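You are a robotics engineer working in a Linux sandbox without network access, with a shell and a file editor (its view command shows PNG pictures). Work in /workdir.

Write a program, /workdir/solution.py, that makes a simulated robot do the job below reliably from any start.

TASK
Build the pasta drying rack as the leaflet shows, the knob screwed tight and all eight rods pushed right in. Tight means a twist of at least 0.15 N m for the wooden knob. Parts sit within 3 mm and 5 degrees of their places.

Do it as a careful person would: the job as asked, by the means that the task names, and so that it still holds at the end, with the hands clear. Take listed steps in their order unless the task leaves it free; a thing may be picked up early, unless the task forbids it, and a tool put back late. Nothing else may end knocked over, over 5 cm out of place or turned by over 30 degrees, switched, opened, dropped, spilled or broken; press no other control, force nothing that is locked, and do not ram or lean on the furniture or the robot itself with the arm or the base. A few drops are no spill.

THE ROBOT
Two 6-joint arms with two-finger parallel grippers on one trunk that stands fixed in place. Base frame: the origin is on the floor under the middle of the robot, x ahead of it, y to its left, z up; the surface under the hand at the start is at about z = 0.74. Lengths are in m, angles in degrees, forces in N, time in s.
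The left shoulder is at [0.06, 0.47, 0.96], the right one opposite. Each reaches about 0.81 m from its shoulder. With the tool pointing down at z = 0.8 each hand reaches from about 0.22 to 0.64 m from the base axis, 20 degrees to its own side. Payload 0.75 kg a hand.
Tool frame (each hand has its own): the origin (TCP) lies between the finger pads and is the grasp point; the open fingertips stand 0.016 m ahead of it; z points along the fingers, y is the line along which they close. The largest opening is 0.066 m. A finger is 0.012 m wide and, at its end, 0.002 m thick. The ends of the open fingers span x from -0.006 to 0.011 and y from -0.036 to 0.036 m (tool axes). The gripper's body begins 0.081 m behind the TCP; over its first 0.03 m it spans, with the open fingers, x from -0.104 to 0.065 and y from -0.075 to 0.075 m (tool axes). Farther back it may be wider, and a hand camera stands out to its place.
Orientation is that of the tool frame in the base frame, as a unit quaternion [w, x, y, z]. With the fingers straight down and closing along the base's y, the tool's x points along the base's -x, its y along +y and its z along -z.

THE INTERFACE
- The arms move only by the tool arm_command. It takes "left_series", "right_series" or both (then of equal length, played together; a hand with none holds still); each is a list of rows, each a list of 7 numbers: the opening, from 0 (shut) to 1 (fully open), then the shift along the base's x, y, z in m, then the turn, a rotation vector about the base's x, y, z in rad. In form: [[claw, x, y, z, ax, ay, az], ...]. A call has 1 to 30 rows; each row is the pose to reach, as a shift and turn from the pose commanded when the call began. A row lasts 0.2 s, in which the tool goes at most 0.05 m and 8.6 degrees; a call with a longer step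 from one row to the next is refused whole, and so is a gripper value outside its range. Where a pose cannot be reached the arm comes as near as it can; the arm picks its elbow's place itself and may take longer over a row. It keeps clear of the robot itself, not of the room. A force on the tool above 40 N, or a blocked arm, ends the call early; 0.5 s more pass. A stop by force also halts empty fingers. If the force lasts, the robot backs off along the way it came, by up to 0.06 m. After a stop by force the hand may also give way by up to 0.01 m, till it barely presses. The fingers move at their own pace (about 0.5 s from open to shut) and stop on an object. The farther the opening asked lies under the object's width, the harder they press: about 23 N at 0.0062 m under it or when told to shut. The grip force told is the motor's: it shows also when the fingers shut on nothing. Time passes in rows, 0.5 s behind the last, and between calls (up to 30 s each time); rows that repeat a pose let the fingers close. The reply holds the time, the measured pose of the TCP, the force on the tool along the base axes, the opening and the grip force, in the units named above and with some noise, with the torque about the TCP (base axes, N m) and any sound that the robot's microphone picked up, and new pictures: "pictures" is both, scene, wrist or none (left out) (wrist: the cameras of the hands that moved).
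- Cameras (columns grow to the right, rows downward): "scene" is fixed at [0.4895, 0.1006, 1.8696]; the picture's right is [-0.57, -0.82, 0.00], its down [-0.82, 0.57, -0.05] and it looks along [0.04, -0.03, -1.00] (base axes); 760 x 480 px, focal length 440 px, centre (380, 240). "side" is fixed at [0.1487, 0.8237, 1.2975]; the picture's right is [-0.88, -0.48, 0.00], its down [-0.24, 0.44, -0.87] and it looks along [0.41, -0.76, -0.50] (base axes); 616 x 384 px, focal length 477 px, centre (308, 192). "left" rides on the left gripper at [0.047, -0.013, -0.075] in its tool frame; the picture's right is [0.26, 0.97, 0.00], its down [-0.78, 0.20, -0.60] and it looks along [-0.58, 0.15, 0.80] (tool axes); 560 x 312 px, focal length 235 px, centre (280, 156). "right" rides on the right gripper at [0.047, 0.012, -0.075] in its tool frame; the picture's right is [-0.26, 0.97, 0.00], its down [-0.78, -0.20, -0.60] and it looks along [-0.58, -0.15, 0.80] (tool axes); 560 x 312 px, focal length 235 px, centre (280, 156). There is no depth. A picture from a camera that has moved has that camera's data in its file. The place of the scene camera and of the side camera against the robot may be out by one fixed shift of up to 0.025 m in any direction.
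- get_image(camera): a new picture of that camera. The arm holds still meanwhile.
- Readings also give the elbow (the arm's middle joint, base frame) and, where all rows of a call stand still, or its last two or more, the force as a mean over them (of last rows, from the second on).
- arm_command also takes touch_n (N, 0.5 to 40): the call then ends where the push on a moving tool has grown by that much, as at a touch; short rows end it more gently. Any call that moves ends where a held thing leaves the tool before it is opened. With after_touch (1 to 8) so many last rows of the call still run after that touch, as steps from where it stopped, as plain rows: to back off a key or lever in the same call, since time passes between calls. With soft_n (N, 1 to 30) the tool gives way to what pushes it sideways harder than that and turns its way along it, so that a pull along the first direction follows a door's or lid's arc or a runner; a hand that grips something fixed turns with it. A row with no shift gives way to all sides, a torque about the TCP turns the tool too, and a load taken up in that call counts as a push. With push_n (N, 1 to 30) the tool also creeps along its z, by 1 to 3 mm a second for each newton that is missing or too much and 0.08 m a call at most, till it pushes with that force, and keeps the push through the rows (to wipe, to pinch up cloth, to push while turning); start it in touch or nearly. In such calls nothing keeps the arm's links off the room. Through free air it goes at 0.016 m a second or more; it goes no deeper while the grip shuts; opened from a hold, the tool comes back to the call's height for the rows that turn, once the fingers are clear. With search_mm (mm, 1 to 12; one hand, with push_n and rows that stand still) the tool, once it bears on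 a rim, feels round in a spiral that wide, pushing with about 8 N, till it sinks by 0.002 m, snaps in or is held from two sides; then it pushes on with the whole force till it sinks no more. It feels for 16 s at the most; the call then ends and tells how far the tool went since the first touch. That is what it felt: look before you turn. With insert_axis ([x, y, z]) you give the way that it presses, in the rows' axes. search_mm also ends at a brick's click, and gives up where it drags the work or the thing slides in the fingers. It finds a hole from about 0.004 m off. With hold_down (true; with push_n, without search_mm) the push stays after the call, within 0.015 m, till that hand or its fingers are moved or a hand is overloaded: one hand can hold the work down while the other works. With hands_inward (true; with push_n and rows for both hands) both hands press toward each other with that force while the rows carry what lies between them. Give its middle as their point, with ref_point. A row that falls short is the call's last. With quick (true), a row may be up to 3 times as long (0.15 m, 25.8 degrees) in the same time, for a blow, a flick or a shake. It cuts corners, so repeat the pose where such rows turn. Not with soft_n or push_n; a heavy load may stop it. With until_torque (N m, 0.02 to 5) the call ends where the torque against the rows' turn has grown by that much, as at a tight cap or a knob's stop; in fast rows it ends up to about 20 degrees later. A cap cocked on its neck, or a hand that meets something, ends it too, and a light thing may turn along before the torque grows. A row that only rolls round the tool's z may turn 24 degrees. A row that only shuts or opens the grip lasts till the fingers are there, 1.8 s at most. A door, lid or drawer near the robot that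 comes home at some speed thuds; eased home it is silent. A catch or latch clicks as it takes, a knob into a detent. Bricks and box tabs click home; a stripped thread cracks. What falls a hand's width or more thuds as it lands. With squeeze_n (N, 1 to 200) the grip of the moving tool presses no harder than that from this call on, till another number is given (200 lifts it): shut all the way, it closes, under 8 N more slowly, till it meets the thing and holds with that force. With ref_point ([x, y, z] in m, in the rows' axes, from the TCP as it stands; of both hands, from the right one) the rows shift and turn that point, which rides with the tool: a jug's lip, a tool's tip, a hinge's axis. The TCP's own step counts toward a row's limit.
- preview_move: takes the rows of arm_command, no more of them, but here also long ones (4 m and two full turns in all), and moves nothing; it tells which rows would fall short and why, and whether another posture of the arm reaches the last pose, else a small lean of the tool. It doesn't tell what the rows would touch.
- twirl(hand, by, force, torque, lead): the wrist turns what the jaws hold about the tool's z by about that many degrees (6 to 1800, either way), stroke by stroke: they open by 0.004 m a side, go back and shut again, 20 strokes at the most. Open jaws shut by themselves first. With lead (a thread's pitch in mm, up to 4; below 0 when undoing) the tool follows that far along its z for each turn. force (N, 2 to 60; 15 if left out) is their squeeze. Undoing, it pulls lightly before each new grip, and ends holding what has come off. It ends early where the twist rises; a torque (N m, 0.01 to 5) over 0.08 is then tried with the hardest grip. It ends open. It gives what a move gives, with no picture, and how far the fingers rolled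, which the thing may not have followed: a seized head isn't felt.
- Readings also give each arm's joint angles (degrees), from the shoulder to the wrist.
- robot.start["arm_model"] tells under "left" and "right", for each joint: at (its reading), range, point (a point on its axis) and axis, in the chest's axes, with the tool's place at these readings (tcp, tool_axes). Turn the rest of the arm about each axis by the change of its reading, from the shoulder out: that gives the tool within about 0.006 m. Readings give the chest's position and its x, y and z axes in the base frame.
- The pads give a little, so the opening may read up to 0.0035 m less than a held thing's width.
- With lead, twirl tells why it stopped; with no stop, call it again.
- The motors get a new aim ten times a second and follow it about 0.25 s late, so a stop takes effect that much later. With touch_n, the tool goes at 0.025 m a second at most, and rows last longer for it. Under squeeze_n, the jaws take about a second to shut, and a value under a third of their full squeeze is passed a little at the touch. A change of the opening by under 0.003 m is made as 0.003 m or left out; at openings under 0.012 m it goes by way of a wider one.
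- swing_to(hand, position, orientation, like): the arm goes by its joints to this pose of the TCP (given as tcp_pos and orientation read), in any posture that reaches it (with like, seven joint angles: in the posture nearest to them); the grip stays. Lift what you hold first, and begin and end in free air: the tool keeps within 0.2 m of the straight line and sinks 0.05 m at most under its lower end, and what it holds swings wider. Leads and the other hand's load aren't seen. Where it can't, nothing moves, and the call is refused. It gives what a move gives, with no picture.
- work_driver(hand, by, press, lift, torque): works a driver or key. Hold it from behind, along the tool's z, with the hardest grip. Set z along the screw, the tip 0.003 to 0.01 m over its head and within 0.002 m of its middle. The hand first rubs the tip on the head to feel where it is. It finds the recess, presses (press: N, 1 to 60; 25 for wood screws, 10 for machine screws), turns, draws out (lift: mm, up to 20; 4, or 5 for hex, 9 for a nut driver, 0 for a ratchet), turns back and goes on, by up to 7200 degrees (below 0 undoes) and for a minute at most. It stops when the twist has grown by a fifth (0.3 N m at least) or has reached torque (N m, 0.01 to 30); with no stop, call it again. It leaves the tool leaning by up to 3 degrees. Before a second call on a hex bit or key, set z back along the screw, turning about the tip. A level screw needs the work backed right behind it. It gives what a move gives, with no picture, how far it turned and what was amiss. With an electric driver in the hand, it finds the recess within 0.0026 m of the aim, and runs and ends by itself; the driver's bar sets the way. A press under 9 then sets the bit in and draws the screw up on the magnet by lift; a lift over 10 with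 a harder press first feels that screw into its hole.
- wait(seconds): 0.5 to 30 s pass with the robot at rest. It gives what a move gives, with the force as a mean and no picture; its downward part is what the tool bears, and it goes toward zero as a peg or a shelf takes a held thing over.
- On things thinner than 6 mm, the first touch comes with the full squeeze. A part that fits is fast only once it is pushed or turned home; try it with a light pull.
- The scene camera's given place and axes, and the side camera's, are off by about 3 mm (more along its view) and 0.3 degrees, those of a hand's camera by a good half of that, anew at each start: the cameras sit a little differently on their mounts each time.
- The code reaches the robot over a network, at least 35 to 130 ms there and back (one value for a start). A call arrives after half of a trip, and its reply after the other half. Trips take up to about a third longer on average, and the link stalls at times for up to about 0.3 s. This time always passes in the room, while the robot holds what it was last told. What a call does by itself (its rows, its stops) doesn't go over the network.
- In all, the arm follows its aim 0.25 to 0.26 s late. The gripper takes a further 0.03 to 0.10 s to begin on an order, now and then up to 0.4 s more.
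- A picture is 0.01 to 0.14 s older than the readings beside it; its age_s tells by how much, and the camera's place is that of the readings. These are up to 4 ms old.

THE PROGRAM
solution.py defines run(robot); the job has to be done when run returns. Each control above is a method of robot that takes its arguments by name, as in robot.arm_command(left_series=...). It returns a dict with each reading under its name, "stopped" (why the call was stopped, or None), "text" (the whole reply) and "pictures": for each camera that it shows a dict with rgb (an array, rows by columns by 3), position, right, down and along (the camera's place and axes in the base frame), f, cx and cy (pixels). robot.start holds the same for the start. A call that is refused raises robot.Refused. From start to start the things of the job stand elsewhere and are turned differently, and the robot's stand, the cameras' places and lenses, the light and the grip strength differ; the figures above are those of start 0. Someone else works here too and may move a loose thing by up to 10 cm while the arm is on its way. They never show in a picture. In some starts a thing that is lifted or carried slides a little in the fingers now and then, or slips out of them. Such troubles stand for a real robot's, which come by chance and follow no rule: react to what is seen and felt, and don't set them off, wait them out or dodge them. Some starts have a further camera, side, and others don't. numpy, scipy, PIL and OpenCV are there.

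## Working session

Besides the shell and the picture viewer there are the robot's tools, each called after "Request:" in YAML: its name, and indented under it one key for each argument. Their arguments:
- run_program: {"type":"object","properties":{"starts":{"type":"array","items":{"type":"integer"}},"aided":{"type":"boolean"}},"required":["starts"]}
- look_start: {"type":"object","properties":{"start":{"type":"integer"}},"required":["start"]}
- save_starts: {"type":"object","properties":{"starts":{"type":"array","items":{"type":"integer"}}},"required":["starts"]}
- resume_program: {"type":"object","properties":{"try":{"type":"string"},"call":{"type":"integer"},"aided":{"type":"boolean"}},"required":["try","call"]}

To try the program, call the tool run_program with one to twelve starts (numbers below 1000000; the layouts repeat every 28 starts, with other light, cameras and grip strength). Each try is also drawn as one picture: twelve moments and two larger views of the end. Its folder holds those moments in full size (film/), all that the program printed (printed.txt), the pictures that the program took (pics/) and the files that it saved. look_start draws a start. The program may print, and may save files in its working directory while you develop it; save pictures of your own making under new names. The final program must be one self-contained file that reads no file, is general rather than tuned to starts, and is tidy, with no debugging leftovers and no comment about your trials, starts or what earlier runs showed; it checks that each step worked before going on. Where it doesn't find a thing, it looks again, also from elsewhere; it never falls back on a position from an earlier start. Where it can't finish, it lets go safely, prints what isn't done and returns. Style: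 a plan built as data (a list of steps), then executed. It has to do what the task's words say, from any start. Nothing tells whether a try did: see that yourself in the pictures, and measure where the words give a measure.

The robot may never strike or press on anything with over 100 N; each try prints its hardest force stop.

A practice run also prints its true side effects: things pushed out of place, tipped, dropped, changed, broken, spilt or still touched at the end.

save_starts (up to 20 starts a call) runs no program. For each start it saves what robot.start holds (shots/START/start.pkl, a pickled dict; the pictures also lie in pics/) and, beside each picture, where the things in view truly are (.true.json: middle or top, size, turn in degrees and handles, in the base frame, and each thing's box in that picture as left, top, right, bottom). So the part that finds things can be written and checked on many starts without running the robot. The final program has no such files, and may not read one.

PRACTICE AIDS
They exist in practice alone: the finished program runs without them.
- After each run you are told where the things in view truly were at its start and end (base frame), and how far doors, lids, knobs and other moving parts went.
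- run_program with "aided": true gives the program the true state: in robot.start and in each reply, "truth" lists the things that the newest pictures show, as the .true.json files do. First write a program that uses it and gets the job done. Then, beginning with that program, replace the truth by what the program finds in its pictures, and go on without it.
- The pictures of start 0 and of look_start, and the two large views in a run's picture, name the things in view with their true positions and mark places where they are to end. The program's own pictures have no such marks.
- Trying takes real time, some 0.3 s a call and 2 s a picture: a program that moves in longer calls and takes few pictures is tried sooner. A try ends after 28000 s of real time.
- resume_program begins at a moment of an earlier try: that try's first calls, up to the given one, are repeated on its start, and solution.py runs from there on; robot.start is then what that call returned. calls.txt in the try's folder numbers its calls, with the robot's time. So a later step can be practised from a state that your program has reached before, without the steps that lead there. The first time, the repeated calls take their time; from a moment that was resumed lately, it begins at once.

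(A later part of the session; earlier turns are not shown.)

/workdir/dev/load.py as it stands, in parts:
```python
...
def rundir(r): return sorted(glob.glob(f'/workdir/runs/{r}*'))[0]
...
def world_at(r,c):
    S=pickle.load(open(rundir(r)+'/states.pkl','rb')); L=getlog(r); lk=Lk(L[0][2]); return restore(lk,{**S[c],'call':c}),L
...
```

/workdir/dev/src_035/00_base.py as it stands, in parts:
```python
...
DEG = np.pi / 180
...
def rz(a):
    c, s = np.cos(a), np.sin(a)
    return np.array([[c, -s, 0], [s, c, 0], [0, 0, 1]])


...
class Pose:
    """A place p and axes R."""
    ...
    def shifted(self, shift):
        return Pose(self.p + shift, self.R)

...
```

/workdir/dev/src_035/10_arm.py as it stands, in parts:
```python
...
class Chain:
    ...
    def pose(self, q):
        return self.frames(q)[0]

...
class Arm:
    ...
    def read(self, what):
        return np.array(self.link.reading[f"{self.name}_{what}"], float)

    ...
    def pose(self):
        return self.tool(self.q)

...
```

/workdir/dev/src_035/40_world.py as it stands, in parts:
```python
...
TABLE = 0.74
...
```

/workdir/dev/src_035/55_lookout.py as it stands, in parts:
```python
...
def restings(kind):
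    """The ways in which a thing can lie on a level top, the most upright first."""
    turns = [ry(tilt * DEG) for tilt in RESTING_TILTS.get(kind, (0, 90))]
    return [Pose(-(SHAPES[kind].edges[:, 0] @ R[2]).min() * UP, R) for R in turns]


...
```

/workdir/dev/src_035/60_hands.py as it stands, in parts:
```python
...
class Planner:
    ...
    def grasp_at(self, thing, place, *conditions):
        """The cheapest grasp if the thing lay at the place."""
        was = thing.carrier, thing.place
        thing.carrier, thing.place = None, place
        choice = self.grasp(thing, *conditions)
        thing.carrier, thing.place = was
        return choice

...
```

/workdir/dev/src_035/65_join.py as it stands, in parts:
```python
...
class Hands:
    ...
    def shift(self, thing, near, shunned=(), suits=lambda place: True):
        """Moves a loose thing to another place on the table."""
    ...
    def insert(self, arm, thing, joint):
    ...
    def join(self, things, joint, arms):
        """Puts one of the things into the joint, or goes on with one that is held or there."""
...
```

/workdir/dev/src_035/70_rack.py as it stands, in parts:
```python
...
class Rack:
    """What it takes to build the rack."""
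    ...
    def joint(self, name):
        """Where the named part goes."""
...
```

```bash
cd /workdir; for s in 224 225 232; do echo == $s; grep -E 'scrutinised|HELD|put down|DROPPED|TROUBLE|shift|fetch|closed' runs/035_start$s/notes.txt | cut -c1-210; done
```

```text
== 224
[55] TROUBLE the foot did not come along 
[91] fetch post 4.6 left [ -7.88   0.   149.38] 80
[95] TROUBLE the fingers have no room at the post 
[103] fetch post 6.8 left [ -7.9   -1.25 148.04] 90
[109] TROUBLE the fingers have no room at the post 
[117] fetch post 5.0 left [ -8.     0.   148.08] 90
[130] closed post 23.6 24.6 [-0.98 -0.59 -1.22] ([0.816, 0.268, 0.886], -118.0, 0)
[132] HELD post 0 ([0.815, 0.268, 0.935], -119.0, 0)
[154] shift pale hub
[177] fetch pale hub 0.4 left [-5.16 -0.02 22.59] 40
[189] closed pale hub 59.7 24.8 [ 0.85 -1.14  0.9 ] ([0.616, 0.136, 0.753], -165.0, 0)
[191] HELD pale hub 0 ([0.614, 0.137, 0.799], -165.0, 0)
[215] fetch spacer 0.5 right [ 4.59 -0.   23.33] 35
[224] closed spacer 27.0 25.2 [-0.3  -0.62  1.  ] ([0.556, -0.364, 0.751], 119.0, 0)
[230] DROPPED spacer [ 0.55 -0.37  0.79] ([0.552, -0.379, 0.751], 88.0, 0)
[230] TROUBLE dropped 
[246] scrutinised spacer True 2 [0.55, -0.382, 0.748] 1 ([0.552, -0.379, 0.751], 88.0, 0)
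[247] fetch spacer 0.5 right [-0.13  5.31 25.75] 40
[257] closed spacer 27.0 24.4 [ 0.46 -0.29  0.69] ([0.552, -0.378, 0.752], 88.0, 0)
[264] DROPPED spacer [ 0.55 -0.38  0.79] ([0.481, -0.448, 0.754], 167.0, 90)
[264] TROUBLE dropped 
[278] scrutinised spacer True 2 [0.479, -0.451, 0.752] 90 ([0.481, -0.448, 0.754], 167.0, 90)
[279] shift spacer
[289] closed spacer 27.0 25.0 [ 0.23 -0.57  2.05] ([0.481, -0.448, 0.754], 104.0, 90)
[291] HELD spacer 90 ([0.479, -0.448, 0.802], -158.0, 90)
[291] put down spacer [ 0.43 -0.02  0.75] 90 ([0.479, -0.448, 0.802], -158.0, 90)
[300] scrutinised spacer True 2 [0.442, -0.023, 0.752] 90 ([0.447, -0.024, 0.754], 4.0, 90)
[300] shift spacer
[308] closed spacer 27.0 25.4 [ 0.43 -0.15 -0.33] ([0.447, -0.025, 0.754], -104.0, 90)
[310] HELD spacer 89 ([0.448, -0.024, 0.803], -3.0, 90)
[310] put down spacer [ 0.46 -0.01  0.75] 90 ([0.448, -0.024, 0.803], -3.0, 90)
[319] scrutinised spacer True 2 [0.468, 0.0, 0.751] 88 ([0.473, -0.002, 0.754], -143.0, 90)
[319] shift spacer
[329] closed spacer 27.0 25.3 [ 0.05  0.78 -0.59] ([0.473, -0.003, 0.754], -162.0, 90)
[331] HELD spacer 89 ([0.471, -0.003, 0.803], -152.0, 90)
[331] put down spacer [0.48 0.   0.75] 90 ([0.471, -0.003, 0.803], -152.0, 90)
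[340] scrutinised spacer True 2 [0.465, 0.001, 0.754] 90 ([0.47, 0.002, 0.754], 42.0, 90)
[340] shift spacer
[348] closed spacer 27.2 25.2 [ 1.01 -0.99 -1.15] ([0.475, 0.004, 0.755], -65.0, 90)
[350] HELD spacer 94 ([0.475, 0.004, 0.805], -161.0, 93)
[350] put down spacer [0.46 0.   0.75] 90 ([0.475, 0.004, 0.805], -161.0, 93)
[359] scrutinised spacer True 2 [0.461, 0.013, 0.754] 91 ([0.466, 0.013, 0.754], 98.0, 90)
[359] shift spacer
[367] closed spacer 27.0 24.5 [ 0.15  0.14 -0.82] ([0.466, 0.014, 0.754], 144.0, 90)
[369] HELD spacer 91 ([0.466, 0.012, 0.801], -119.0, 90)
[369] put down spacer [ 0.45 -0.02  0.75] 90 ([0.466, 0.012, 0.801], -119.0, 90)
[378] scrutinised spacer True 2 [0.453, -0.004, 0.753] 89 ([0.459, -0.005, 0.754], 74.0, 90)
[378] TROUBLE the spacer cannot be held in a way that suits its place 
[386] shift spacer
[395] closed spacer 27.0 25.0 [ 0.79  1.39 -0.05] ([0.46, -0.005, 0.755], 125.0, 90)
[397] HELD spacer 89 ([0.458, -0.004, 0.804], 117.0, 90)
[397] put down spacer [0.48 0.01 0.75] 90 ([0.458, -0.004, 0.804], 117.0, 90)
[406] scrutinised spacer True 2 [0.465, 0.008, 0.754] 90 ([0.47, 0.008, 0.754], 96.0, 90)
[406] shift spacer
[416] closed spacer 27.0 25.0 [-0.94 -0.69  0.31] ([0.47, 0.008, 0.754], -141.0, 90)
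[418] HELD spacer 89 ([0.47, 0.007, 0.803], -164.0, 90)
[418] put down spacer [ 0.43 -0.02  0.75] 90 ([0.47, 0.007, 0.803], -164.0, 90)
[427] scrutinised spacer True 2 [0.436, -0.028, 0.752] 89 ([0.441, -0.03, 0.754], 123.0, 90)
[427] shift spacer
[437] closed spacer 27.0 24.9 [-0.58  0.65 -2.38] ([0.442, -0.03, 0.754], -93.0, 90)
[439] HELD spacer 92 ([0.44, -0.032, 0.804], -123.0, 90)
[439] put down spacer [ 0.44 -0.01  0.75] 90 ([0.44, -0.032, 0.804], -123.0, 90)
[448] scrutinised spacer True 2 [0.447, -0.002, 0.751] 92 ([0.452, -0.004, 0.754], -134.0, 90)
[448] shift spacer
[456] closed spacer 27.0 25.6 [ 1.54 -0.91  0.96] ([0.451, -0.003, 0.754], 129.0, 90)
[458] HELD spacer 91 ([0.45, -0.005, 0.801], -112.0, 90)
[458] put down spacer [0.46 0.01 0.75] 90 ([0.45, -0.005, 0.801], -112.0, 90)
[467] scrutinised spacer True 2 [0.473, 0.023, 0.754] 91 ([0.478, 0.022, 0.754], 176.0, 90)
[467] shift spacer
[477] closed spacer 27.0 25.0 [ 0.28 -0.01 -1.71] ([0.478, 0.023, 0.754], 74.0, 90)
[479] HELD spacer 91 ([0.477, 0.021, 0.804], 79.0, 90)
[479] put down spacer [0.48 0.   0.75] 90 ([0.477, 0.021, 0.804], 79.0, 90)
[488] scrutinised spacer True 2 [0.479, 0.013, 0.754] 89 ([0.484, 0.013, 0.754], -45.0, 90)
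[488] TROUBLE the spacer cannot be held in a way that suits its place 
[498] shift spacer
[507] closed spacer 27.0 24.7 [ 0.74 -0.3   1.92] ([0.484, 0.013, 0.754], -51.0, 90)
[509] HELD spacer 90 ([0.485, 0.012, 0.806], -80.0, 90)
[509] put down spacer [0.49 0.05 0.75] 90 ([0.485, 0.012, 0.806], -80.0, 90)
[519] scrutinised spacer True 2 [0.484, 0.04, 0.753] 89 ([0.489, 0.04, 0.754], -102.0, 90)
[519] shift spacer
[531] closed spacer 27.0 25.2 [-0.45  0.39 -3.22] ([0.488, 0.041, 0.754], 117.0, 90)
[533] HELD spacer 91 ([0.488, 0.041, 0.805], 131.0, 90)
[533] put down spacer [0.46 0.03 0.75] 90 ([0.488, 0.041, 0.805], 131.0, 90)
[543] scrutinised spacer True 2 [0.459, 0.014, 0.754] 89 ([0.463, 0.015, 0.754], -150.0, 90)
[543] shift spacer
[552] closed spacer 27.2 24.9 [-1.42  0.55  0.19] ([0.462, 0.015, 0.754], 171.0, 90)
[554] HELD spacer 92 ([0.461, 0.014, 0.802], 179.0, 90)
[554] put down spacer [0.48 0.   0.75] 90 ([0.461, 0.014, 0.802], 179.0, 90)
[564] scrutinised spacer True 2 [0.466, 0.005, 0.754] 90 ([0.47, 0.005, 0.754], -165.0, 90)
[564] shift spacer
[576] closed spacer 27.2 24.5 [ 2.29 -0.33 -1.28] ([0.467, 0.004, 0.755], -80.0, 90)
[578] HELD spacer 89 ([0.468, 0.004, 0.808], -78.0, 90)
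[578] TROUBLE there is no place to put the spacer down 
[585] TROUBLE there is no place to put the spacer down 
[589] TROUBLE there is no place to put the spacer down 
[592] TROUBLE there is no place to put the spacer down 
[596] TROUBLE there is no place to put the spacer down 
== 225
[73] fetch post 0.0 left [-6.55  0.   84.59] 55
[84] closed post 23.2 28.2 [ 0.03 -0.12 -0.64] ([0.707, 0.256, 0.886], -73.0, 0)
[91] DROPPED post [0.67 0.26 0.8 ] ([0.691, 0.179, 0.752], -75.0, 90)
[91] TROUBLE dropped 
[113] scrutinised post True 2 [0.717, 0.19, 0.751] 89 ([0.691, 0.179, 0.752], -75.0, 90)
[114] fetch post 6.8 left [-11.22  -1.5  152.98] 40
[122] closed post 23.2 27.7 [ 0.15 -0.76 -0.13] ([0.693, 0.168, 0.753], -95.0, 91)
[124] HELD post 90 ([0.69, 0.167, 0.802], -94.0, 91)
[177] scrutinised pale hub True 2 [0.46, -0.123, 0.754] 0 ([0.465, -0.124, 0.753], 52.0, 0)
[177] fetch pale hub 0.0 right [-5.16  0.01 21.97] 40
[185] closed pale hub 59.5 27.9 [-0.45  0.37 -0.11] ([0.465, -0.124, 0.753], 51.0, 0)
[187] HELD pale hub 0 ([0.464, -0.122, 0.8], 52.0, 0)
[216] fetch spacer 0.2 right [ 0.   -4.59 23.35] 35
[232] closed spacer 27.0 27.4 [1.69 1.05 1.65] ([0.565, -0.259, 0.751], 4.0, 0)
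[238] DROPPED spacer [ 0.56 -0.26  0.78] ([0.531, -0.261, 0.754], 6.0, 90)
[238] TROUBLE dropped 
[254] scrutinised spacer True 2 [0.53, -0.26, 0.752] 90 ([0.531, -0.261, 0.754], 6.0, 90)
[255] shift spacer
[263] closed spacer 27.0 28.2 [ 1.16 -0.5  -0.69] ([0.532, -0.261, 0.754], -177.0, 90)
[265] HELD spacer 90 ([0.531, -0.26, 0.805], -128.0, 90)
[265] put down spacer [0.46 0.03 0.75] 90 ([0.531, -0.26, 0.805], -128.0, 90)
[274] scrutinised spacer True 2 [0.448, 0.019, 0.753] 90 ([0.453, 0.018, 0.754], 171.0, 90)
[274] shift spacer
[282] closed spacer 27.0 28.6 [ 0.54  1.3  -0.78] ([0.455, 0.017, 0.754], 159.0, 90)
[284] HELD spacer 90 ([0.453, 0.016, 0.802], 8.0, 90)
[284] put down spacer [0.46 0.03 0.75] 90 ([0.453, 0.016, 0.802], 8.0, 90)
[293] scrutinised spacer True 2 [0.457, 0.017, 0.754] 91 ([0.462, 0.015, 0.754], 4.0, 90)
[293] shift spacer
[306] closed spacer 27.0 28.3 [-1.66 -0.16  2.08] ([0.461, 0.015, 0.754], 53.0, 90)
[308] HELD spacer 88 ([0.463, 0.015, 0.804], 152.0, 90)
[308] put down spacer [0.46 0.07 0.75] 90 ([0.463, 0.015, 0.804], 152.0, 90)
[318] scrutinised spacer True 2 [0.461, 0.063, 0.752] 90 ([0.466, 0.063, 0.754], 60.0, 90)
[318] shift spacer
[328] closed spacer 27.0 28.3 [-1.06 -0.03 -0.92] ([0.467, 0.063, 0.755], -70.0, 90)
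[330] HELD spacer 89 ([0.467, 0.064, 0.804], -33.0, 90)
[330] put down spacer [0.47 0.07 0.75] 90 ([0.467, 0.064, 0.804], -33.0, 90)
[340] scrutinised spacer True 2 [0.463, 0.064, 0.752] 90 ([0.468, 0.064, 0.754], 53.0, 90)
[340] shift spacer
[354] closed spacer 27.0 28.4 [ 0.49  0.38 -2.02] ([0.468, 0.064, 0.754], -83.0, 90)
[356] HELD spacer 90 ([0.468, 0.065, 0.801], -50.0, 90)
[356] put down spacer [0.47 0.05 0.75] 90 ([0.468, 0.065, 0.801], -50.0, 90)
[366] scrutinised spacer True 2 [0.46, 0.038, 0.753] 90 ([0.465, 0.038, 0.754], -29.0, 90)
[366] TROUBLE the spacer cannot be held in a way that suits its place 
[375] shift spacer
[384] closed spacer 27.0 28.1 [ 1.66  1.39 -0.54] ([0.467, 0.037, 0.754], 65.0, 90)
[386] HELD spacer 92 ([0.466, 0.037, 0.806], 172.0, 90)
[386] put down spacer [0.46 0.03 0.75] 90 ([0.466, 0.037, 0.806], 172.0, 90)
[395] scrutinised spacer True 2 [0.446, 0.019, 0.754] 90 ([0.451, 0.018, 0.754], 139.0, 90)
[395] shift spacer
[404] closed spacer 27.0 27.3 [-0.05  0.46  0.51] ([0.451, 0.019, 0.754], -58.0, 90)
[406] HELD spacer 90 ([0.451, 0.02, 0.806], -94.0, 90)
[406] TROUBLE there is no place to put the spacer down 
[410] TROUBLE there is no place to put the spacer down 
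[441] fetch dark hub 0.2 left [ 4.59 -0.   23.36] 35
[450] closed dark hub 59.2 27.5 [-0.18  0.53 -1.02] ([0.583, 0.349, 0.753], -105.0, 0)
[452] HELD dark hub 1 ([0.582, 0.348, 0.803], -105.0, 1)
[482] fetch knob 1.3 right [-3.32 -2.23 26.43] 30
[490] closed knob 30.7 27.5 [0.66 0.27 1.92] ([0.683, -0.497, 0.756], -16.0, 0)
[497] DROPPED knob [ 0.67 -0.48  0.79] ([0.528, -0.572, 0.755], -94.0, 180)
[497] TROUBLE dropped 
[514] scrutinised knob True 2 [0.527, -0.571, 0.756] 180 ([0.528, -0.572, 0.755], -94.0, 180)
[515] shift knob
[523] closed knob 30.4 27.7 [ 0.3  -0.82 -0.35] ([0.528, -0.571, 0.756], -94.0, 180)
[525] HELD knob 179 ([0.527, -0.572, 0.806], -94.0, 179)
[525] TROUBLE there is no place to put the knob down 
[530] TROUBLE there is no place to put the knob down 
[533] TROUBLE there is no place to put the knob down 
[537] TROUBLE there is no place to put the knob down 
[541] TROUBLE there is no place to put the knob down 
[545] TROUBLE there is no place to put the knob down 
[548] TROUBLE there is no place to put the knob down 
[552] TROUBLE there is no place to put the knob down 
== 232
[68] fetch post 0.0 left [  0.     4.01 154.92] 30
[76] closed post 23.3 29.2 [-0.01  0.56 -0.23] ([0.666, 0.384, 0.886], -95.0, 1)
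[78] HELD post 1 ([0.664, 0.385, 0.934], -94.0, 1)
[149] fetch pale hub 0.0 right [ 0.   -5.14 22.71] 40
[157] closed pale hub 59.5 28.8 [-0.32  0.04  0.72] ([0.576, -0.175, 0.753], -24.0, 0)
[159] HELD pale hub 1 ([0.576, -0.176, 0.8], -25.0, 1)
[184] fetch spacer 2.3 right [ 4.    0.   23.83] 30
[194] closed spacer 27.1 28.5 [ 0.29 -0.09  0.45] ([0.616, -0.323, 0.752], -70.0, 1)
[201] DROPPED spacer [ 0.61 -0.31  0.81] ([0.575, -0.277, 0.754], 174.0, 90)
[201] TROUBLE dropped 
[216] scrutinised spacer True 2 [0.583, -0.278, 0.75] 90 ([0.575, -0.277, 0.754], 174.0, 90)
[217] shift spacer
[228] closed spacer 26.9 29.3 [-0.85  1.28 -0.75] ([0.576, -0.278, 0.754], -12.0, 90)
[230] HELD spacer 92 ([0.575, -0.277, 0.805], 17.0, 90)
[230] put down spacer [ 0.56 -0.13  0.75] 90 ([0.575, -0.277, 0.805], 17.0, 90)
[239] scrutinised spacer True 2 [0.543, -0.118, 0.75] 89 ([0.536, -0.117, 0.754], -9.0, 90)
[239] shift spacer
[247] closed spacer 26.9 29.2 [-0.89 -1.08  3.23] ([0.536, -0.119, 0.754], 75.0, 90)
[249] HELD spacer 89 ([0.534, -0.118, 0.803], 77.0, 90)
[249] put down spacer [0.46 0.02 0.75] 90 ([0.534, -0.118, 0.803], 77.0, 90)
[259] scrutinised spacer True 2 [0.459, 0.008, 0.753] 91 ([0.458, 0.009, 0.754], 158.0, 90)
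[259] shift spacer
[271] closed spacer 26.9 28.8 [ 1.05  0.84 -1.31] ([0.457, 0.009, 0.754], 162.0, 90)
[273] HELD spacer 91 ([0.458, 0.01, 0.807], -48.0, 90)
[273] put down spacer [ 0.51 -0.01  0.75] 90 ([0.458, 0.01, 0.807], -48.0, 90)
[282] scrutinised spacer True 2 [0.506, -0.016, 0.751] 91 ([0.504, -0.016, 0.754], -103.0, 90)
[282] shift spacer
[292] closed spacer 26.9 29.0 [0.86 0.21 2.28] ([0.503, -0.018, 0.755], -63.0, 90)
[294] HELD spacer 92 ([0.504, -0.019, 0.806], -43.0, 90)
[294] put down spacer [0.46 0.02 0.75] 90 ([0.504, -0.019, 0.806], -43.0, 90)
[304] scrutinised spacer True 2 [0.454, 0.003, 0.753] 91 ([0.452, 0.004, 0.754], -96.0, 90)
[304] shift spacer
[316] closed spacer 26.9 28.4 [-1.52  1.58 -0.68] ([0.452, 0.004, 0.754], 111.0, 90)
[318] HELD spacer 89 ([0.45, 0.006, 0.805], 103.0, 90)
[318] put down spacer [0.49 0.04 0.75] 90 ([0.45, 0.006, 0.805], 103.0, 90)
[327] scrutinised spacer True 2 [0.483, 0.025, 0.752] 90 ([0.481, 0.027, 0.754], -123.0, 90)
[327] TROUBLE the spacer cannot be held in a way that suits its place 
[336] shift spacer
[347] closed spacer 26.9 28.7 [-0.9   0.32 -0.26] ([0.481, 0.026, 0.754], -169.0, 90)
[349] HELD spacer 91 ([0.481, 0.026, 0.806], -164.0, 90)
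[349] put down spacer [ 0.48 -0.01  0.75] 90 ([0.481, 0.026, 0.806], -164.0, 90)
[359] scrutinised spacer True 2 [0.47, -0.015, 0.752] 90 ([0.468, -0.015, 0.754], -129.0, 90)
[359] shift spacer
[371] closed spacer 26.9 28.9 [-0.54  0.4   0.09] ([0.468, -0.015, 0.754], -122.0, 90)
[373] HELD spacer 90 ([0.466, -0.014, 0.802], -127.0, 90)
[373] put down spacer [0.5  0.03 0.75] 90 ([0.466, -0.014, 0.802], -127.0, 90)
[382] scrutinised spacer True 2 [0.487, 0.022, 0.753] 90 ([0.485, 0.023, 0.754], 21.0, 90)
[382] shift spacer
[390] closed spacer 26.9 28.6 [ 0.43 -1.3   1.13] ([0.484, 0.025, 0.754], 56.0, 90)
[392] HELD spacer 89 ([0.484, 0.024, 0.8], -109.0, 90)
[392] put down spacer [ 0.51 -0.01  0.75] 90 ([0.484, 0.024, 0.8], -109.0, 90)
[401] scrutinised spacer True 2 [0.492, -0.007, 0.751] 90 ([0.489, -0.008, 0.754], 177.0, 90)
[401] shift spacer
[411] closed spacer 26.9 28.7 [ 1.87 -0.1   1.04] ([0.49, -0.007, 0.754], -126.0, 90)
[413] HELD spacer 92 ([0.489, -0.006, 0.797], -134.0, 90)
[413] put down spacer [ 0.53 -0.06  0.75] 90 ([0.489, -0.006, 0.797], -134.0, 90)
[422] scrutinised spacer True 2 [0.542, -0.056, 0.751] 90 ([0.537, -0.056, 0.754], 85.0, 90)
[422] shift spacer
[430] closed spacer 27.1 29.2 [-1.26 -0.77  0.33] ([0.538, -0.058, 0.755], 37.0, 90)
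[432] HELD spacer 89 ([0.536, -0.057, 0.804], 90.0, 90)
[432] put down spacer [0.48 0.04 0.75] 90 ([0.536, -0.057, 0.804], 90.0, 90)
[442] scrutinised spacer True 2 [0.484, 0.031, 0.753] 91 ([0.482, 0.032, 0.754], 7.0, 90)
[442] TROUBLE the spacer cannot be held in a way that suits its place 
[451] shift spacer
[460] closed spacer 26.9 29.4 [-1.5   0.77  1.63] ([0.484, 0.032, 0.754], -6.0, 90)
[462] HELD spacer 89 ([0.483, 0.032, 0.806], -141.0, 90)
[462] put down spacer [0.51 0.09 0.75] 90 ([0.483, 0.032, 0.806], -141.0, 90)
[473] scrutinised spacer True 2 [0.512, 0.088, 0.751] 89 ([0.511, 0.089, 0.754], -32.0, 90)
[473] shift spacer
[485] closed spacer 26.9 29.1 [ 0.58  1.66 -0.99] ([0.51, 0.087, 0.754], -108.0, 90)
[487] HELD spacer 89 ([0.509, 0.09, 0.803], 92.0, 90)
[487] put down spacer [0.52 0.03 0.75] 90 ([0.509, 0.09, 0.803], 92.0, 90)
[499] scrutinised spacer True 2 [0.512, 0.038, 0.751] 90 ([0.51, 0.039, 0.754], -100.0, 90)
[499] shift spacer
[507] closed spacer 26.9 28.6 [0.07 0.67 0.36] ([0.514, 0.034, 0.755], -87.0, 90)
[509] HELD spacer 89 ([0.514, 0.035, 0.803], -89.0, 90)
[509] put down spacer [0.47 0.02 0.75] 90 ([0.514, 0.035, 0.803], -89.0, 90)
[518] scrutinised spacer True 2 [0.475, 0.031, 0.753] 91 ([0.473, 0.032, 0.754], -21.0, 90)
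[518] shift spacer
[529] closed spacer 26.9 29.2 [ 0.66  1.32 -0.79] ([0.475, 0.031, 0.754], -74.0, 90)
[531] HELD spacer 89 ([0.472, 0.032, 0.805], 162.0, 90)
[531] put down spacer [0.5  0.04 0.75] 90 ([0.472, 0.032, 0.805], 162.0, 90)
[542] scrutinised spacer True 2 [0.504, 0.031, 0.753] 91 ([0.502, 0.032, 0.754], -85.0, 90)
[542] shift spacer
[551] closed spacer 26.9 28.7 [-0.02 -0.37 -1.7 ] ([0.503, 0.032, 0.754], -103.0, 90)
[553] HELD spacer 92 ([0.503, 0.034, 0.804], 25.0, 90)
[553] put down spacer [0.49 0.09 0.75] 90 ([0.503, 0.034, 0.804], 25.0, 90)
[562] scrutinised spacer True 2 [0.484, 0.073, 0.752] 90 ([0.482, 0.075, 0.754], -113.0, 90)
[562] TROUBLE the spacer cannot be held in a way that suits its place 
[571] shift spacer
[582] closed spacer 26.9 28.7 [ 0.3  -0.11 -0.03] ([0.482, 0.076, 0.754], 149.0, 90)
[584] HELD spacer 91 ([0.483, 0.077, 0.802], -77.0, 90)
[584] put down spacer [0.49 0.06 0.75] 90 ([0.483, 0.077, 0.802], -77.0, 90)
[594] scrutinised spacer True 2 [0.483, 0.055, 0.752] 91 ([0.481, 0.057, 0.754], -127.0, 90)
[594] shift spacer
[604] closed spacer 26.9 29.3 [ 1.17 -0.95  1.53] ([0.48, 0.057, 0.754], -30.0, 90)
[606] HELD spacer 93 ([0.479, 0.058, 0.801], 136.0, 90)
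[606] put down spacer [0.48 0.04 0.75] 90 ([0.479, 0.058, 0.801], 136.0, 90)
[616] scrutinised spacer True 2 [0.478, 0.033, 0.753] 91 ([0.476, 0.033, 0.754], 30.0, 90)
[616] shift spacer
[630] closed spacer 26.9 29.1 [ 0.21  0.82 -0.38] ([0.475, 0.033, 0.754], 147.0, 90)
[632] HELD spacer 92 ([0.476, 0.034, 0.804], 68.0, 90)
[632] put down spacer [0.49 0.09 0.75] 90 ([0.476, 0.034, 0.804], 68.0, 90)
[642] scrutinised spacer True 2 [0.488, 0.076, 0.752] 90 ([0.486, 0.078, 0.754], -120.0, 90)
[642] shift spacer
[652] closed spacer 26.9 28.9 [-0.93 -0.28  0.22] ([0.486, 0.078, 0.754], -42.0, 90)
[654] HELD spacer 90 ([0.486, 0.079, 0.804], 147.0, 90)
[654] put down spacer [0.47 0.02 0.75] 90 ([0.486, 0.079, 0.804], 147.0, 90)
[667] scrutinised spacer True 2 [0.479, 0.031, 0.753] 91 ([0.477, 0.033, 0.754], 77.0, 90)
[667] shift spacer
[677] closed spacer 26.9 28.7 [ 0.6  -0.24 -0.07] ([0.476, 0.033, 0.754], 17.0, 90)
[679] HELD spacer 92 ([0.477, 0.035, 0.804], 76.0, 90)
[679] put down spacer [0.51 0.07 0.75] 90 ([0.477, 0.035, 0.804], 76.0, 90)
[689] scrutinised spacer True 2 [0.514, 0.058, 0.751] 90 ([0.513, 0.06, 0.754], 84.0, 90)
[689] TROUBLE the spacer cannot be held in a way that suits its place 
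[699] shift spacer
[708] closed spacer 26.9 29.1 [ 0.01  0.42 -0.2 ] ([0.513, 0.059, 0.754], 36.0, 90)
[710] HELD spacer 89 ([0.514, 0.058, 0.805], -57.0, 90)
[710] put down spacer [0.48 0.07 0.75] 90 ([0.514, 0.058, 0.805], -57.0, 90)
[720] scrutinised spacer True 2 [0.481, 0.078, 0.752] 90 ([0.48, 0.08, 0.754], 56.0, 90)
[720] shift spacer
[730] closed spacer 26.9 29.2 [-0.88 -0.17 -1.85] ([0.479, 0.08, 0.754], 160.0, 90)
[732] HELD spacer 91 ([0.478, 0.08, 0.805], 155.0, 90)
[732] put down spacer [0.46 0.06 0.75] 90 ([0.478, 0.08, 0.805], 155.0, 90)
[742] scrutinised spacer True 2 [0.472, 0.048, 0.753] 91 ([0.47, 0.05, 0.754], 140.0, 90)
[742] shift spacer
[752] closed spacer 27.1 28.6 [ 0.72 -0.68  1.07] ([0.47, 0.05, 0.755], -142.0, 90)
[754] HELD spacer 90 ([0.469, 0.049, 0.804], -134.0, 90)
[754] put down spacer [0.49 0.09 0.75] 90 ([0.469, 0.049, 0.804], -134.0, 90)
[764] scrutinised spacer True 2 [0.485, 0.076, 0.752] 90 ([0.484, 0.078, 0.754], 79.0, 90)
[764] shift spacer
[774] closed spacer 26.9 28.9 [-0.53  0.33 -2.92] ([0.483, 0.079, 0.754], -97.0, 90)
[776] HELD spacer 90 ([0.484, 0.08, 0.808], -75.0, 90)
[776] put down spacer [0.48 0.07 0.75] 90 ([0.484, 0.08, 0.808], -75.0, 90)
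[786] scrutinised spacer True 2 [0.491, 0.065, 0.753] 90 ([0.489, 0.066, 0.754], -180.0, 90)
[786] shift spacer
[800] closed spacer 26.9 29.3 [2.21 2.11 4.17] ([0.489, 0.064, 0.754], -40.0, 90)
[802] HELD spacer 90 ([0.487, 0.066, 0.798], 140.0, 90)
[802] put down spacer [0.48 0.04 0.75] 90 ([0.487, 0.066, 0.798], 140.0, 90)
[813] scrutinised spacer True 2 [0.475, 0.051, 0.753] 89 ([0.474, 0.051, 0.754], -92.0, 90)
[813] TROUBLE the spacer cannot be held in a way that suits its place 
[822] shift spacer
[831] closed spacer 26.9 29.2 [-0.96 -0.07 -1.29] ([0.473, 0.051, 0.754], 21.0, 90)
[833] HELD spacer 89 ([0.474, 0.051, 0.804], -51.0, 90)
[833] put down spacer [0.47 0.02 0.75] 90 ([0.474, 0.051, 0.804], -51.0, 90)
[843] scrutinised spacer True 2 [0.476, 0.032, 0.753] 90 ([0.474, 0.034, 0.754], -28.0, 90)
[843] shift spacer
[851] closed spacer 26.9 28.8 [-1.15  0.49 -0.69] ([0.474, 0.034, 0.754], 80.0, 90)
[853] HELD spacer 90 ([0.473, 0.035, 0.805], 82.0, 90)
[853] put down spacer [0.48 0.04 0.75] 90 ([0.473, 0.035, 0.805], 82.0, 90)
[862] scrutinised spacer True 2 [0.485, 0.049, 0.753] 90 ([0.484, 0.05, 0.754], 175.0, 90)
[862] shift spacer
[876] closed spacer 26.9 28.5 [ 0.72 -0.69  0.08] ([0.483, 0.051, 0.754], 104.0, 90)
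[878] HELD spacer 91 ([0.483, 0.051, 0.802], -166.0, 90)
[878] put down spacer [0.47 0.02 0.75] 90 ([0.483, 0.051, 0.802], -166.0, 90)
[887] scrutinised spacer True 2 [0.474, 0.032, 0.753] 90 ([0.472, 0.034, 0.754], 86.0, 90)
[887] shift spacer
[897] closed spacer 26.9 28.8 [0.82 0.82 0.55] ([0.473, 0.034, 0.755], 100.0, 90)
[899] HELD spacer 89 ([0.472, 0.034, 0.805], 41.0, 90)
[899] put down spacer [0.47 0.02 0.75] 90 ([0.472, 0.034, 0.805], 41.0, 90)
[908] scrutinised spacer True 2 [0.476, 0.03, 0.753] 91 ([0.474, 0.031, 0.754], -103.0, 90)
[908] shift spacer
[919] closed spacer 26.9 28.7 [-0.41  0.13 -0.8 ] ([0.475, 0.031, 0.754], -51.0, 90)
[921] HELD spacer 91 ([0.474, 0.031, 0.806], 86.0, 90)
[921] put down spacer [0.48 0.04 0.75] 90 ([0.474, 0.031, 0.806], 86.0, 90)
[932] scrutinised spacer True 2 [0.477, 0.031, 0.753] 91 ([0.475, 0.032, 0.754], -101.0, 90)
[932] TROUBLE the spacer cannot be held in a way that suits its place 
[941] shift spacer
[950] closed spacer 26.9 29.2 [-0.93 -0.37  0.43] ([0.474, 0.033, 0.755], 63.0, 90)
[952] HELD spacer 90 ([0.475, 0.033, 0.804], -18.0, 90)
[952] put down spacer [0.48 0.07 0.75] 90 ([0.475, 0.033, 0.804], -18.0, 90)
[962] scrutinised spacer True 2 [0.478, 0.059, 0.753] 90 ([0.477, 0.06, 0.754], -146.0, 90)
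[962] shift spacer
[974] closed spacer 26.9 29.8 [2.3  0.03 1.82] ([0.476, 0.059, 0.754], -14.0, 90)
[976] HELD spacer 91 ([0.477, 0.062, 0.8], 151.0, 90)
[976] put down spacer [0.49 0.06 0.75] 90 ([0.477, 0.062, 0.8], 151.0, 90)
[986] scrutinised spacer True 2 [0.486, 0.052, 0.752] 90 ([0.484, 0.054, 0.754], 157.0, 90)
[986] shift spacer
[996] closed spacer 26.9 29.1 [-1.44  0.14 -0.34] ([0.486, 0.054, 0.754], 74.0, 90)
[998] HELD spacer 90 ([0.487, 0.055, 0.804], 35.0, 90)
[998] put down spacer [0.48 0.02 0.75] 90 ([0.487, 0.055, 0.804], 35.0, 90)
[1011] scrutinised spacer True 2 [0.48, 0.005, 0.753] 91 ([0.479, 0.006, 0.754], -9.0, 90)
[1011] shift spacer
[1019] closed spacer 26.9 28.8 [-1.13  0.04 -1.81] ([0.477, 0.007, 0.754], 125.0, 90)
[1021] HELD spacer 89 ([0.478, 0.008, 0.808], 89.0, 90)
[1021] put down spacer [0.5  0.05 0.75] 90 ([0.478, 0.008, 0.808], 89.0, 90)
[1030] scrutinised spacer True 2 [0.488, 0.046, 0.753] 90 ([0.486, 0.047, 0.754], 116.0, 90)
[1030] shift spacer
[1038] closed spacer 26.9 28.6 [-0.12 -0.08 -0.16] ([0.485, 0.048, 0.754], 55.0, 90)
[1040] HELD spacer 90 ([0.486, 0.05, 0.807], 38.0, 91)
[1040] put down spacer [0.48 0.07 0.75] 90 ([0.486, 0.05, 0.807], 38.0, 91)
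[1049] scrutinised spacer True 2 [0.482, 0.058, 0.753] 91 ([0.48, 0.059, 0.754], 14.0, 90)
[1049] TROUBLE the spacer cannot be held in a way that suits its place 
[1058] shift spacer
[1067] closed spacer 26.9 29.0 [ 0.07 -0.27 -0.59] ([0.479, 0.058, 0.754], -7.0, 90)
[1069] HELD spacer 90 ([0.479, 0.058, 0.805], -39.0, 90)
[1069] put down spacer [0.48 0.06 0.75] 90 ([0.479, 0.058, 0.805], -39.0, 90)
[1079] scrutinised spacer True 2 [0.483, 0.051, 0.752] 90 ([0.481, 0.052, 0.754], 73.0, 90)
[1079] shift spacer
[1089] closed spacer 26.9 28.9 [-0.15  0.88 -1.16] ([0.479, 0.053, 0.754], 68.0, 90)
[1091] HELD spacer 92 ([0.481, 0.054, 0.806], 41.0, 90)
[1091] put down spacer [0.48 0.04 0.75] 90 ([0.481, 0.054, 0.806], 41.0, 90)
[1101] scrutinised spacer True 2 [0.479, 0.033, 0.753] 91 ([0.477, 0.034, 0.754], -105.0, 90)
[1101] shift spacer
[1111] closed spacer 26.9 28.5 [ 0.21  0.03 -0.42] ([0.476, 0.034, 0.754], -173.0, 90)
[1113] HELD spacer 92 ([0.476, 0.035, 0.804], -73.0, 90)
[1113] put down spacer [0.46 0.02 0.75] 90 ([0.476, 0.035, 0.804], -73.0, 90)
[1123] scrutinised spacer True 2 [0.457, 0.007, 0.753] 91 ([0.455, 0.008, 0.754], 104.0, 90)
[1123] shift spacer
[1131] closed spacer 26.9 28.9 [-0.68  1.33  0.12] ([0.455, 0.008, 0.754], 2.0, 90)
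[1133] HELD spacer 89 ([0.455, 0.007, 0.804], -6.0, 90)
[1133] put down spacer [0.46 0.02 0.75] 90 ([0.455, 0.007, 0.804], -6.0, 90)
[1142] scrutinised spacer True 2 [0.457, 0.007, 0.753] 91 ([0.455, 0.009, 0.754], 106.0, 90)
[1142] shift spacer
[1150] closed spacer 26.9 28.9 [-0.24 -0.87  1.36] ([0.456, 0.009, 0.755], 174.0, 90)
[1152] HELD spacer 92 ([0.455, 0.011, 0.805], 173.0, 90)
[1152] put down spacer [0.46 0.02 0.75] 90 ([0.455, 0.011, 0.805], 173.0, 90)
[1161] scrutinised spacer True 2 [0.468, -0.014, 0.75] 0 None
[1161] TROUBLE the spacer cannot be held in a way that suits its place 
```

```bash
cd /workdir; cat dev/load.py; cat dev/dry2.py; cat dev/src/35_space.py
```

```text
import glob,sys
for _f in sorted(glob.glob('/workdir/dev/src/[0-8]*.py'))+['/workdir/dev/devlog.py']: exec(compile(open(_f).read(),_f,'exec'))
import json
def note(*a): print(*a)
def dec(p):
    if 'rgb' not in p: p['rgb']=cv2.imdecode(np.frombuffer(p['png'],np.uint8),1)
    return p
def sheet(ims,cols,out='/workdir/pics/m1.png'):
    h=max(i.shape[0] for i in ims);w=max(i.shape[1] for i in ims);S=np.zeros((h*((len(ims)+cols-1)//cols),w*cols,3),np.uint8)
    for k,i in enumerate(ims): S[k//cols*h:k//cols*h+i.shape[0],k%cols*w:k%cols*w+i.shape[1]]=i
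    cv2.imwrite(out,S)
class Lk:
    def __init__(s,st): s.reading=dict(st)
def rundir(r): return sorted(glob.glob(f'/workdir/runs/{r}*'))[0]
def getlog(r): return pickle.load(open(rundir(r)+'/log.pkl','rb'))
def world_at(r,c):
    S=pickle.load(open(rundir(r)+'/states.pkl','rb')); L=getlog(r); lk=Lk(L[0][2]); return restore(lk,{**S[c],'call':c}),L
def view_at(W,L,i,cam=None):
    for n,k,r in L[:i+1]: W.link.reading.update(r)
    cam=cam or L[i][1].get('camera') or list(L[i][2]['pictures'])[0]
    return W.view(Shot(W,cam,dec(L[i][2]['pictures'][cam])))
def true_world(k):
    st=pickle.load(open(f'/workdir/shots/{k}/start.pkl','rb')); W=World(Lk(st)); TT={}
    for f in glob.glob(f'/workdir/shots/{k}/pics/*.true.json'):
        for t in json.load(open(f))['things']: TT[t['name'],tuple(t['centre'])]=t
    T=truth_things([t for t in TT.values() if t['name']!='leaflet'])
    W.things={n:Thing(n,P) for n,P in T.items() if n in SHAPES or n[:3] in('rod','res')}
    return W
# dry2.py a b : tumbled parts with an ideal robot
import sys; A=sys.argv[1:]; sys.argv=sys.argv[:1]; __name__='x'
exec(open('/workdir/dev/dry.py').read())
Lookout.scrutinise=lambda s,t:True
_build=build; R=np.random.default_rng(int(A[0]))
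def tumble(W,name,T):
    t=W.things[name]; others=stacked(bulk_of(o for o in W.things.values() if o is not t))
    rs=restings(name); rs=rs[1:] or rs
    while True:
        c=T.p*(1,1,0)+TABLE*UP+R.normal(size=3)*(.04,.04,0)-(.02,0,0)
        r=rs[R.integers(len(rs))]; P=Pose(c,rz(R.uniform(0,7)))@r
        if name=='post': P=P@Pose((0,0,.06))
        if gaps_between(stacked(placed(P,t.shape.bulk)),others).min()>0.002: break
    t.carrier,t.place,t.tumbled=None,P,True
    return round(P.lean/DEG),round(min(level_distance(P((0,0,GRIP_POINTS[name][0])),a.chain.shoulder) for a in W.arms.values()),3),round(gaps_between(stacked(placed(P,t.shape.bulk)),others).min(),3)
def build(rack,plan):
    W=rack.world
    for title,*step in plan[:7]:
        name=step[-1]
        if name in ('spacer','knob'):
            info=tumble(W,name,W.things[name].pose); N.clear(); t0=time.process_time()
            tr=carry_out(rack,*step)
            print('  ',name,info,[(a[3]) for a in N if a[0]=='put down'],[a[2] for a in N if a[0]=='fetch'],set(str(a[1]) for a in N if a[0]=='TROUBLE'),'FAIL' if tr else 'ok',round(time.process_time()-t0),flush=True)
            if tr:
                t=W.things[name]; J=rack.joint(name); t.carrier,t.place,t.seat=J.carrier,J.seats[0],J.seats[0]
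        else: carry_out(rack,*step)
    N.clear()
ATTEMPTS=4
for k in range(int(A[0]),int(A[1])): dry(k)


# ---------------------------------------------------------------- keeping clear of things

def span(x, y, z):
    """A box from its limits in mm."""
    limits = np.array([sorted(x), sorted(y), sorted(z)]) / 1000
    return Pose(limits.mean(1)), (limits[:, 1] - limits[:, 0]) / 2


HAND_BODY = [span((-27, 27), (-76, 76), (-108, -78)), span((-33, 33), (-35, 35), (-215, -108)),
             span((-108, -52), (-24, 24), (-150, -96)), span((-52, -27), (-15, 15), (-150, -112)),
             span((27, 66), (-25, 25), (-104, -72))]
FINGER = [((-25, 25), (5, 29), (-78, -30)), ((-18, 17), (1, 22), (-30, -8)), ((-12, 12), (0, 14), (-8, 8)),
          ((-8, 8), (0, 8), (8, 15)), ((-6, 6), (0, 4), (15, 20))]


def finger_boxes(opening):
    return [span(x, side * (np.array(y) + opening * 500), z) for side in (1, -1) for x, y, z in FINGER]


def limb(a, b, half):
    z = unit(b - a)
    y = unit([-z[1], z[0] + 1e-9, 0])
    return Pose((a + b) / 2, np.array([skew(y) @ z, y, z]).T), np.array([half, half, norm(b - a) / 2 + 0.02])


def arm_boxes(arm, q, opening):
    """Boxes round the upper arm, the forearm, the hand's body and its fingers."""
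    tool, points, _ = arm.chain.frames(q)
    points = points + arm.shift
    return [limb(points[1], points[2], 0.05), limb(points[2], points[3], 0.038)] + \
        placed(tool.shifted(arm.shift), HAND_BODY + finger_boxes(opening))


def stacked(boxes):
    return np.array([at.p for at, _ in boxes]), np.array([at.R for at, _ in boxes]), np.array([half for _, half in boxes])


def gaps_between(mine, theirs, most=0.08):
    """For each box of one stack, a lower bound on its distance from another stack; below 0 they overlap."""
    (p, R, a), (o, S, b) = mine, theirs
    beyond = np.maximum(np.abs(np.einsum("mij,nmi->nmj", S, p[:, None] - o)) - b, 0)
    i, j = np.nonzero(np.linalg.norm(beyond, axis=2) - np.linalg.norm(a, axis=1)[:, None] < most)
    A, B = R[i].transpose(0, 2, 1), S[j].transpose(0, 2, 1)
    crossed = A[:, :, None, [1, 2, 0]] * B[:, None, :, [2, 0, 1]] - A[:, :, None, [2, 0, 1]] * B[:, None, :, [1, 2, 0]]
    axes = np.concatenate([A, B, unit(crossed.reshape(-1, 9, 3) + 1e-9)], 1)
    apart = np.abs(axes @ (o[j] - p[i])[..., None]) - np.abs(axes @ R[i]) @ a[i][..., None] - np.abs(axes @ S[j]) @ b[j][..., None]
    gaps = np.full(len(p), most)
    np.minimum.at(gaps, i, apart.max(1)[:, 0])
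    return gaps


class Space:
    """The room that one arm has, with its fingers at an opening and perhaps a load."""

    SWEEP = np.array([0.65, 0.65, 0.5, 0.25, 0.3, 0.15])

    def __init__(self, arm, opening, obstacles, load=()):
        self.arm = arm
        self.kit = stacked([(at, half + 0.006) for at, half in HAND_BODY] + finger_boxes(opening) + list(load))
        self.obstacles = stacked(obstacles)
        self.low = np.maximum(arm.chain.low + 7 * DEG, np.array([-100, -70, 24, -180, 12, -180]) * DEG) + arm.zero
        self.high = np.minimum(arm.chain.high - DEG, np.array([100, 90, 155, 168, 114, 168]) * DEG) + arm.zero

    def gaps(self, q):
        tool, points, axes = self.arm.chain.frames(q)
        points = points + self.arm.shift
        limbs = stacked([limb(points[1], points[2], 0.056), limb(points[2], points[3], 0.044)])
        kit = tool(self.kit[0]) + self.arm.shift, tool.R @ self.kit[1], self.kit[2]
        off_waist_axis = (points[3] - points[0]) @ np.cross(axes[1], UP) - 0.07
        return np.r_[gaps_between([np.concatenate(pair) for pair in zip(limbs, kit)], self.obstacles), off_waist_axis]

    def gap(self, q):
        return self.gaps(q).min()

    def awkward(self, q):
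        """How near the joints are to a straight wrist, a straight elbow or their limits."""
        shortfalls = np.r_[(30 * DEG - q[4]) / (10 * DEG), (58 * DEG - q[2]) / (14 * DEG),
                           1 - np.minimum(q - self.low, self.high - q) / (15 * DEG)]
        return float((np.maximum(shortfalls, 0) ** 2).sum())

    def rate(self, poses, least=0.0015, limit=np.inf):
        """The cost of passing through the poses, and the joint angles at each; or None."""
        chain = list(itertools.takewhile(self.allows, map(self.arm.posture, poses)))
        if len(chain) < len(poses) or np.abs(np.diff(chain, axis=0)).max(initial=0) > 1.3:
            return None
        cost = max(map(self.awkward, chain))
        if cost >= limit:
            return None
        gaps = np.min([self.gaps(q) for q in chain], 0)
        cost += (max(0, 0.02 - gaps[:2 + len(HAND_BODY)].min()) / 0.01) ** 2
        return (cost, chain) if gaps.min() > least and cost < limit else None

    def allows(self, q):
        return q is not None and bool(np.all(q > self.low) and np.all(q < self.high))

    def length(self, a, b):
        return np.linalg.norm((b - a) * self.SWEEP, axis=-1)

    def advance(self, a, b, margin):
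        """The share of the way from a to b that keeps the margin."""
        length, share, good = max(self.length(a, b), 1e-6), 0.0, 0.0
        while True:
            spare = self.gap(a + (b - a) * share) - margin(a + (b - a) * share)
            if spare < 0 or share == 1:
                return good if spare < 0 else 1.0
            good, share = share, min(1.0, share + max(0.7 * spare, 0.008) / length)

    def route(self, start, goal):
        """Joint angles to pass, in straight joint moves, with as much clearance as is to be had."""
        for clearance, growth, effort in ((0.025, 0.12, 250), (0.018, 0.05, 300), (0.01, 0.02, 600)):
            path = self.grow(start, goal, clearance, growth, effort)
            if path:
                return path
        raise Trouble(f"the {self.arm.name} arm finds no free way")

    def grow(self, start, goal, clearance, growth, effort):
        """A route by two random trees that grow together; or None."""
        ends = [(q, self.gap(q) - 0.002) for q in (start, goal)]

        def margin(q):
            return min(clearance, *(gap + growth * self.length(q, end) for end, gap in ends))

        def cleared(a, b):
            return self.advance(a, b, margin) == 1

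        if cleared(start, goal):
            return [start, goal]
        random = np.random.default_rng(1)
        trees = [[[start]], [[goal]]]
        for count in range(effort):
            grown, other = trees[count % 2], trees[1 - count % 2]
            middle = start + (goal - start) * random.random()
            aim = middle + random.normal(size=6) * random.uniform(0.02, 0.1 + count / 1000) / self.SWEEP
            aim, tips = np.clip(aim - (0, 0.15, 0, 0, 0, 0), self.low, self.high), []
            for tree in (grown, other):
                branch = tree[int(np.argmin(self.length(np.array([way[-1] for way in tree]), aim)))]
                share = self.advance(branch[-1], aim, margin)
                if share == 0:
                    break
                aim = branch[-1] + (aim - branch[-1]) * share
                tree.append(branch + [aim])
                tips.append(tree[-1])
            if len(tips) == 2 and share == 1:
                path = tips[0] + tips[1][-2::-1]
                return self.shortened(path if count % 2 == 0 else path[::-1], cleared, random)
        return None

    def shortened(self, path, cleared, random):
        for _ in range(40):
            if len(path) > 2:
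                i, j = sorted(random.choice(len(path) - 1, 2, replace=False))
                a, b = (path[k] + (path[k + 1] - path[k]) * np.clip(random.uniform(-0.5, 1.5), 0, 1) for k in (i, j))
                if cleared(a, b):
                    path = path[:i + 1] + [a, b] + path[j + 1:]
                    path = path[:1] + [q for before, q in zip(path, path[1:]) if self.length(before, q) > 1e-9]
        kept = path[:1]
        for q, after in zip(path[1:], path[2:]):
            if not cleared(kept[-1], after):
                kept.append(q)
        return kept + path[-1:]

    def travel(self, path):
        arm, run = self.arm, []
        for a, b in zip(path, path[1:]):
            count = int(max(self.length(a, b) / 0.04, np.abs(b - a).max() / (7 * DEG))) + 1
            run += [a + (b - a) * (i + 1) / count for i in range(count)]
        arm.force = np.zeros(3)
        arm.follow(run)
        if np.abs(arm.q - arm.aim).max() > 12 * DEG:
            arm.rest()
            raise Trouble(f"the {arm.name} arm was held up on its way")
```

```bash
cd /workdir; cat > dev/t43.py <<'E'
exec(open('/workdir/dev/load.py').read())
def note(*a): pass
r=sys.argv[1]
S=pickle.load(open(rundir(r)+'/states.pkl','rb'))
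c=max(k for k,v in S.items() if 'pale hub onto' in v['tag']) if 'tag' in list(S.values())[0] else None
W,L=world_at(r,c)
rack=Rack(W); P=rack.hands.planner; t=W.things['spacer']; J=rack.joint('spacer'); t.tumbled=True
print(W.things['foot'].pose.p, W.things['foot'].pose.yaw/DEG, [a.zero.round(2) for a in W.arms.values()], [a.shift.round(3) for a in W.arms.values()])
for x,y in ((.47,.03),(.55,-.13),(.55,-.3),(.35,-.4),(.62,0)):
    row=[]
    for yaw in range(0,180,15):
        place=Pose((x,y,TABLE),rz(yaw*DEG))@restings('spacer')[1]; place=place.shifted(np.array([x,y,0])-place((0,0,.011))*(1,1,0))
        ch=P.grasp_at(t,place,J,W.arms.values(),40.)
        row.append('   -   ' if not ch else f'{ch[0]:3.0f}{ch[1].name[0]}{180-(place@ch[2]).lean/DEG:3.0f}')
    print(x,y,' '.join(row),flush=True)
E
python3 - <<'E'
import pickle,sys
sys.path.insert(0,'dev')
exec(open('/workdir/dev/load.py').read())
S=pickle.load(open(rundir('035_start232')+'/states.pkl','rb')); print(list(S), list(list(S.values())[0]))
E
OMP_NUM_THREADS=1 python3 dev/t43.py 035_start232
```

```text
[38, 67, 78, 148, 159, 183] ['tag', 'world', 'arms', 'things', 'model']
[0.32 0.08 0.74] -18.77627203937288 [array([-0.01,  0.01, -0.01,  0.02,  0.01, -0.03]), array([ 0.03,  0.01,  0.  , -0.06, -0.02,  0.05])] [array([-0., -0.,  0.]), array([ 0.01, -0.  ,  0.  ])]
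0.47 0.03    -       -       -       -       -       -       -       -       -       -       -       -   
0.55 -0.13    -       -       -       -       -       -       -       -       -       -       -       -   
0.55 -0.3    -       -       -       -       -       -       -       -       -       -       -       -   
0.35 -0.4    -       -       -       -       -       -       -       -       -       -       -       -   
0.62 0    -       -       -       -       -       -       -       -       -       -       -       -   
```

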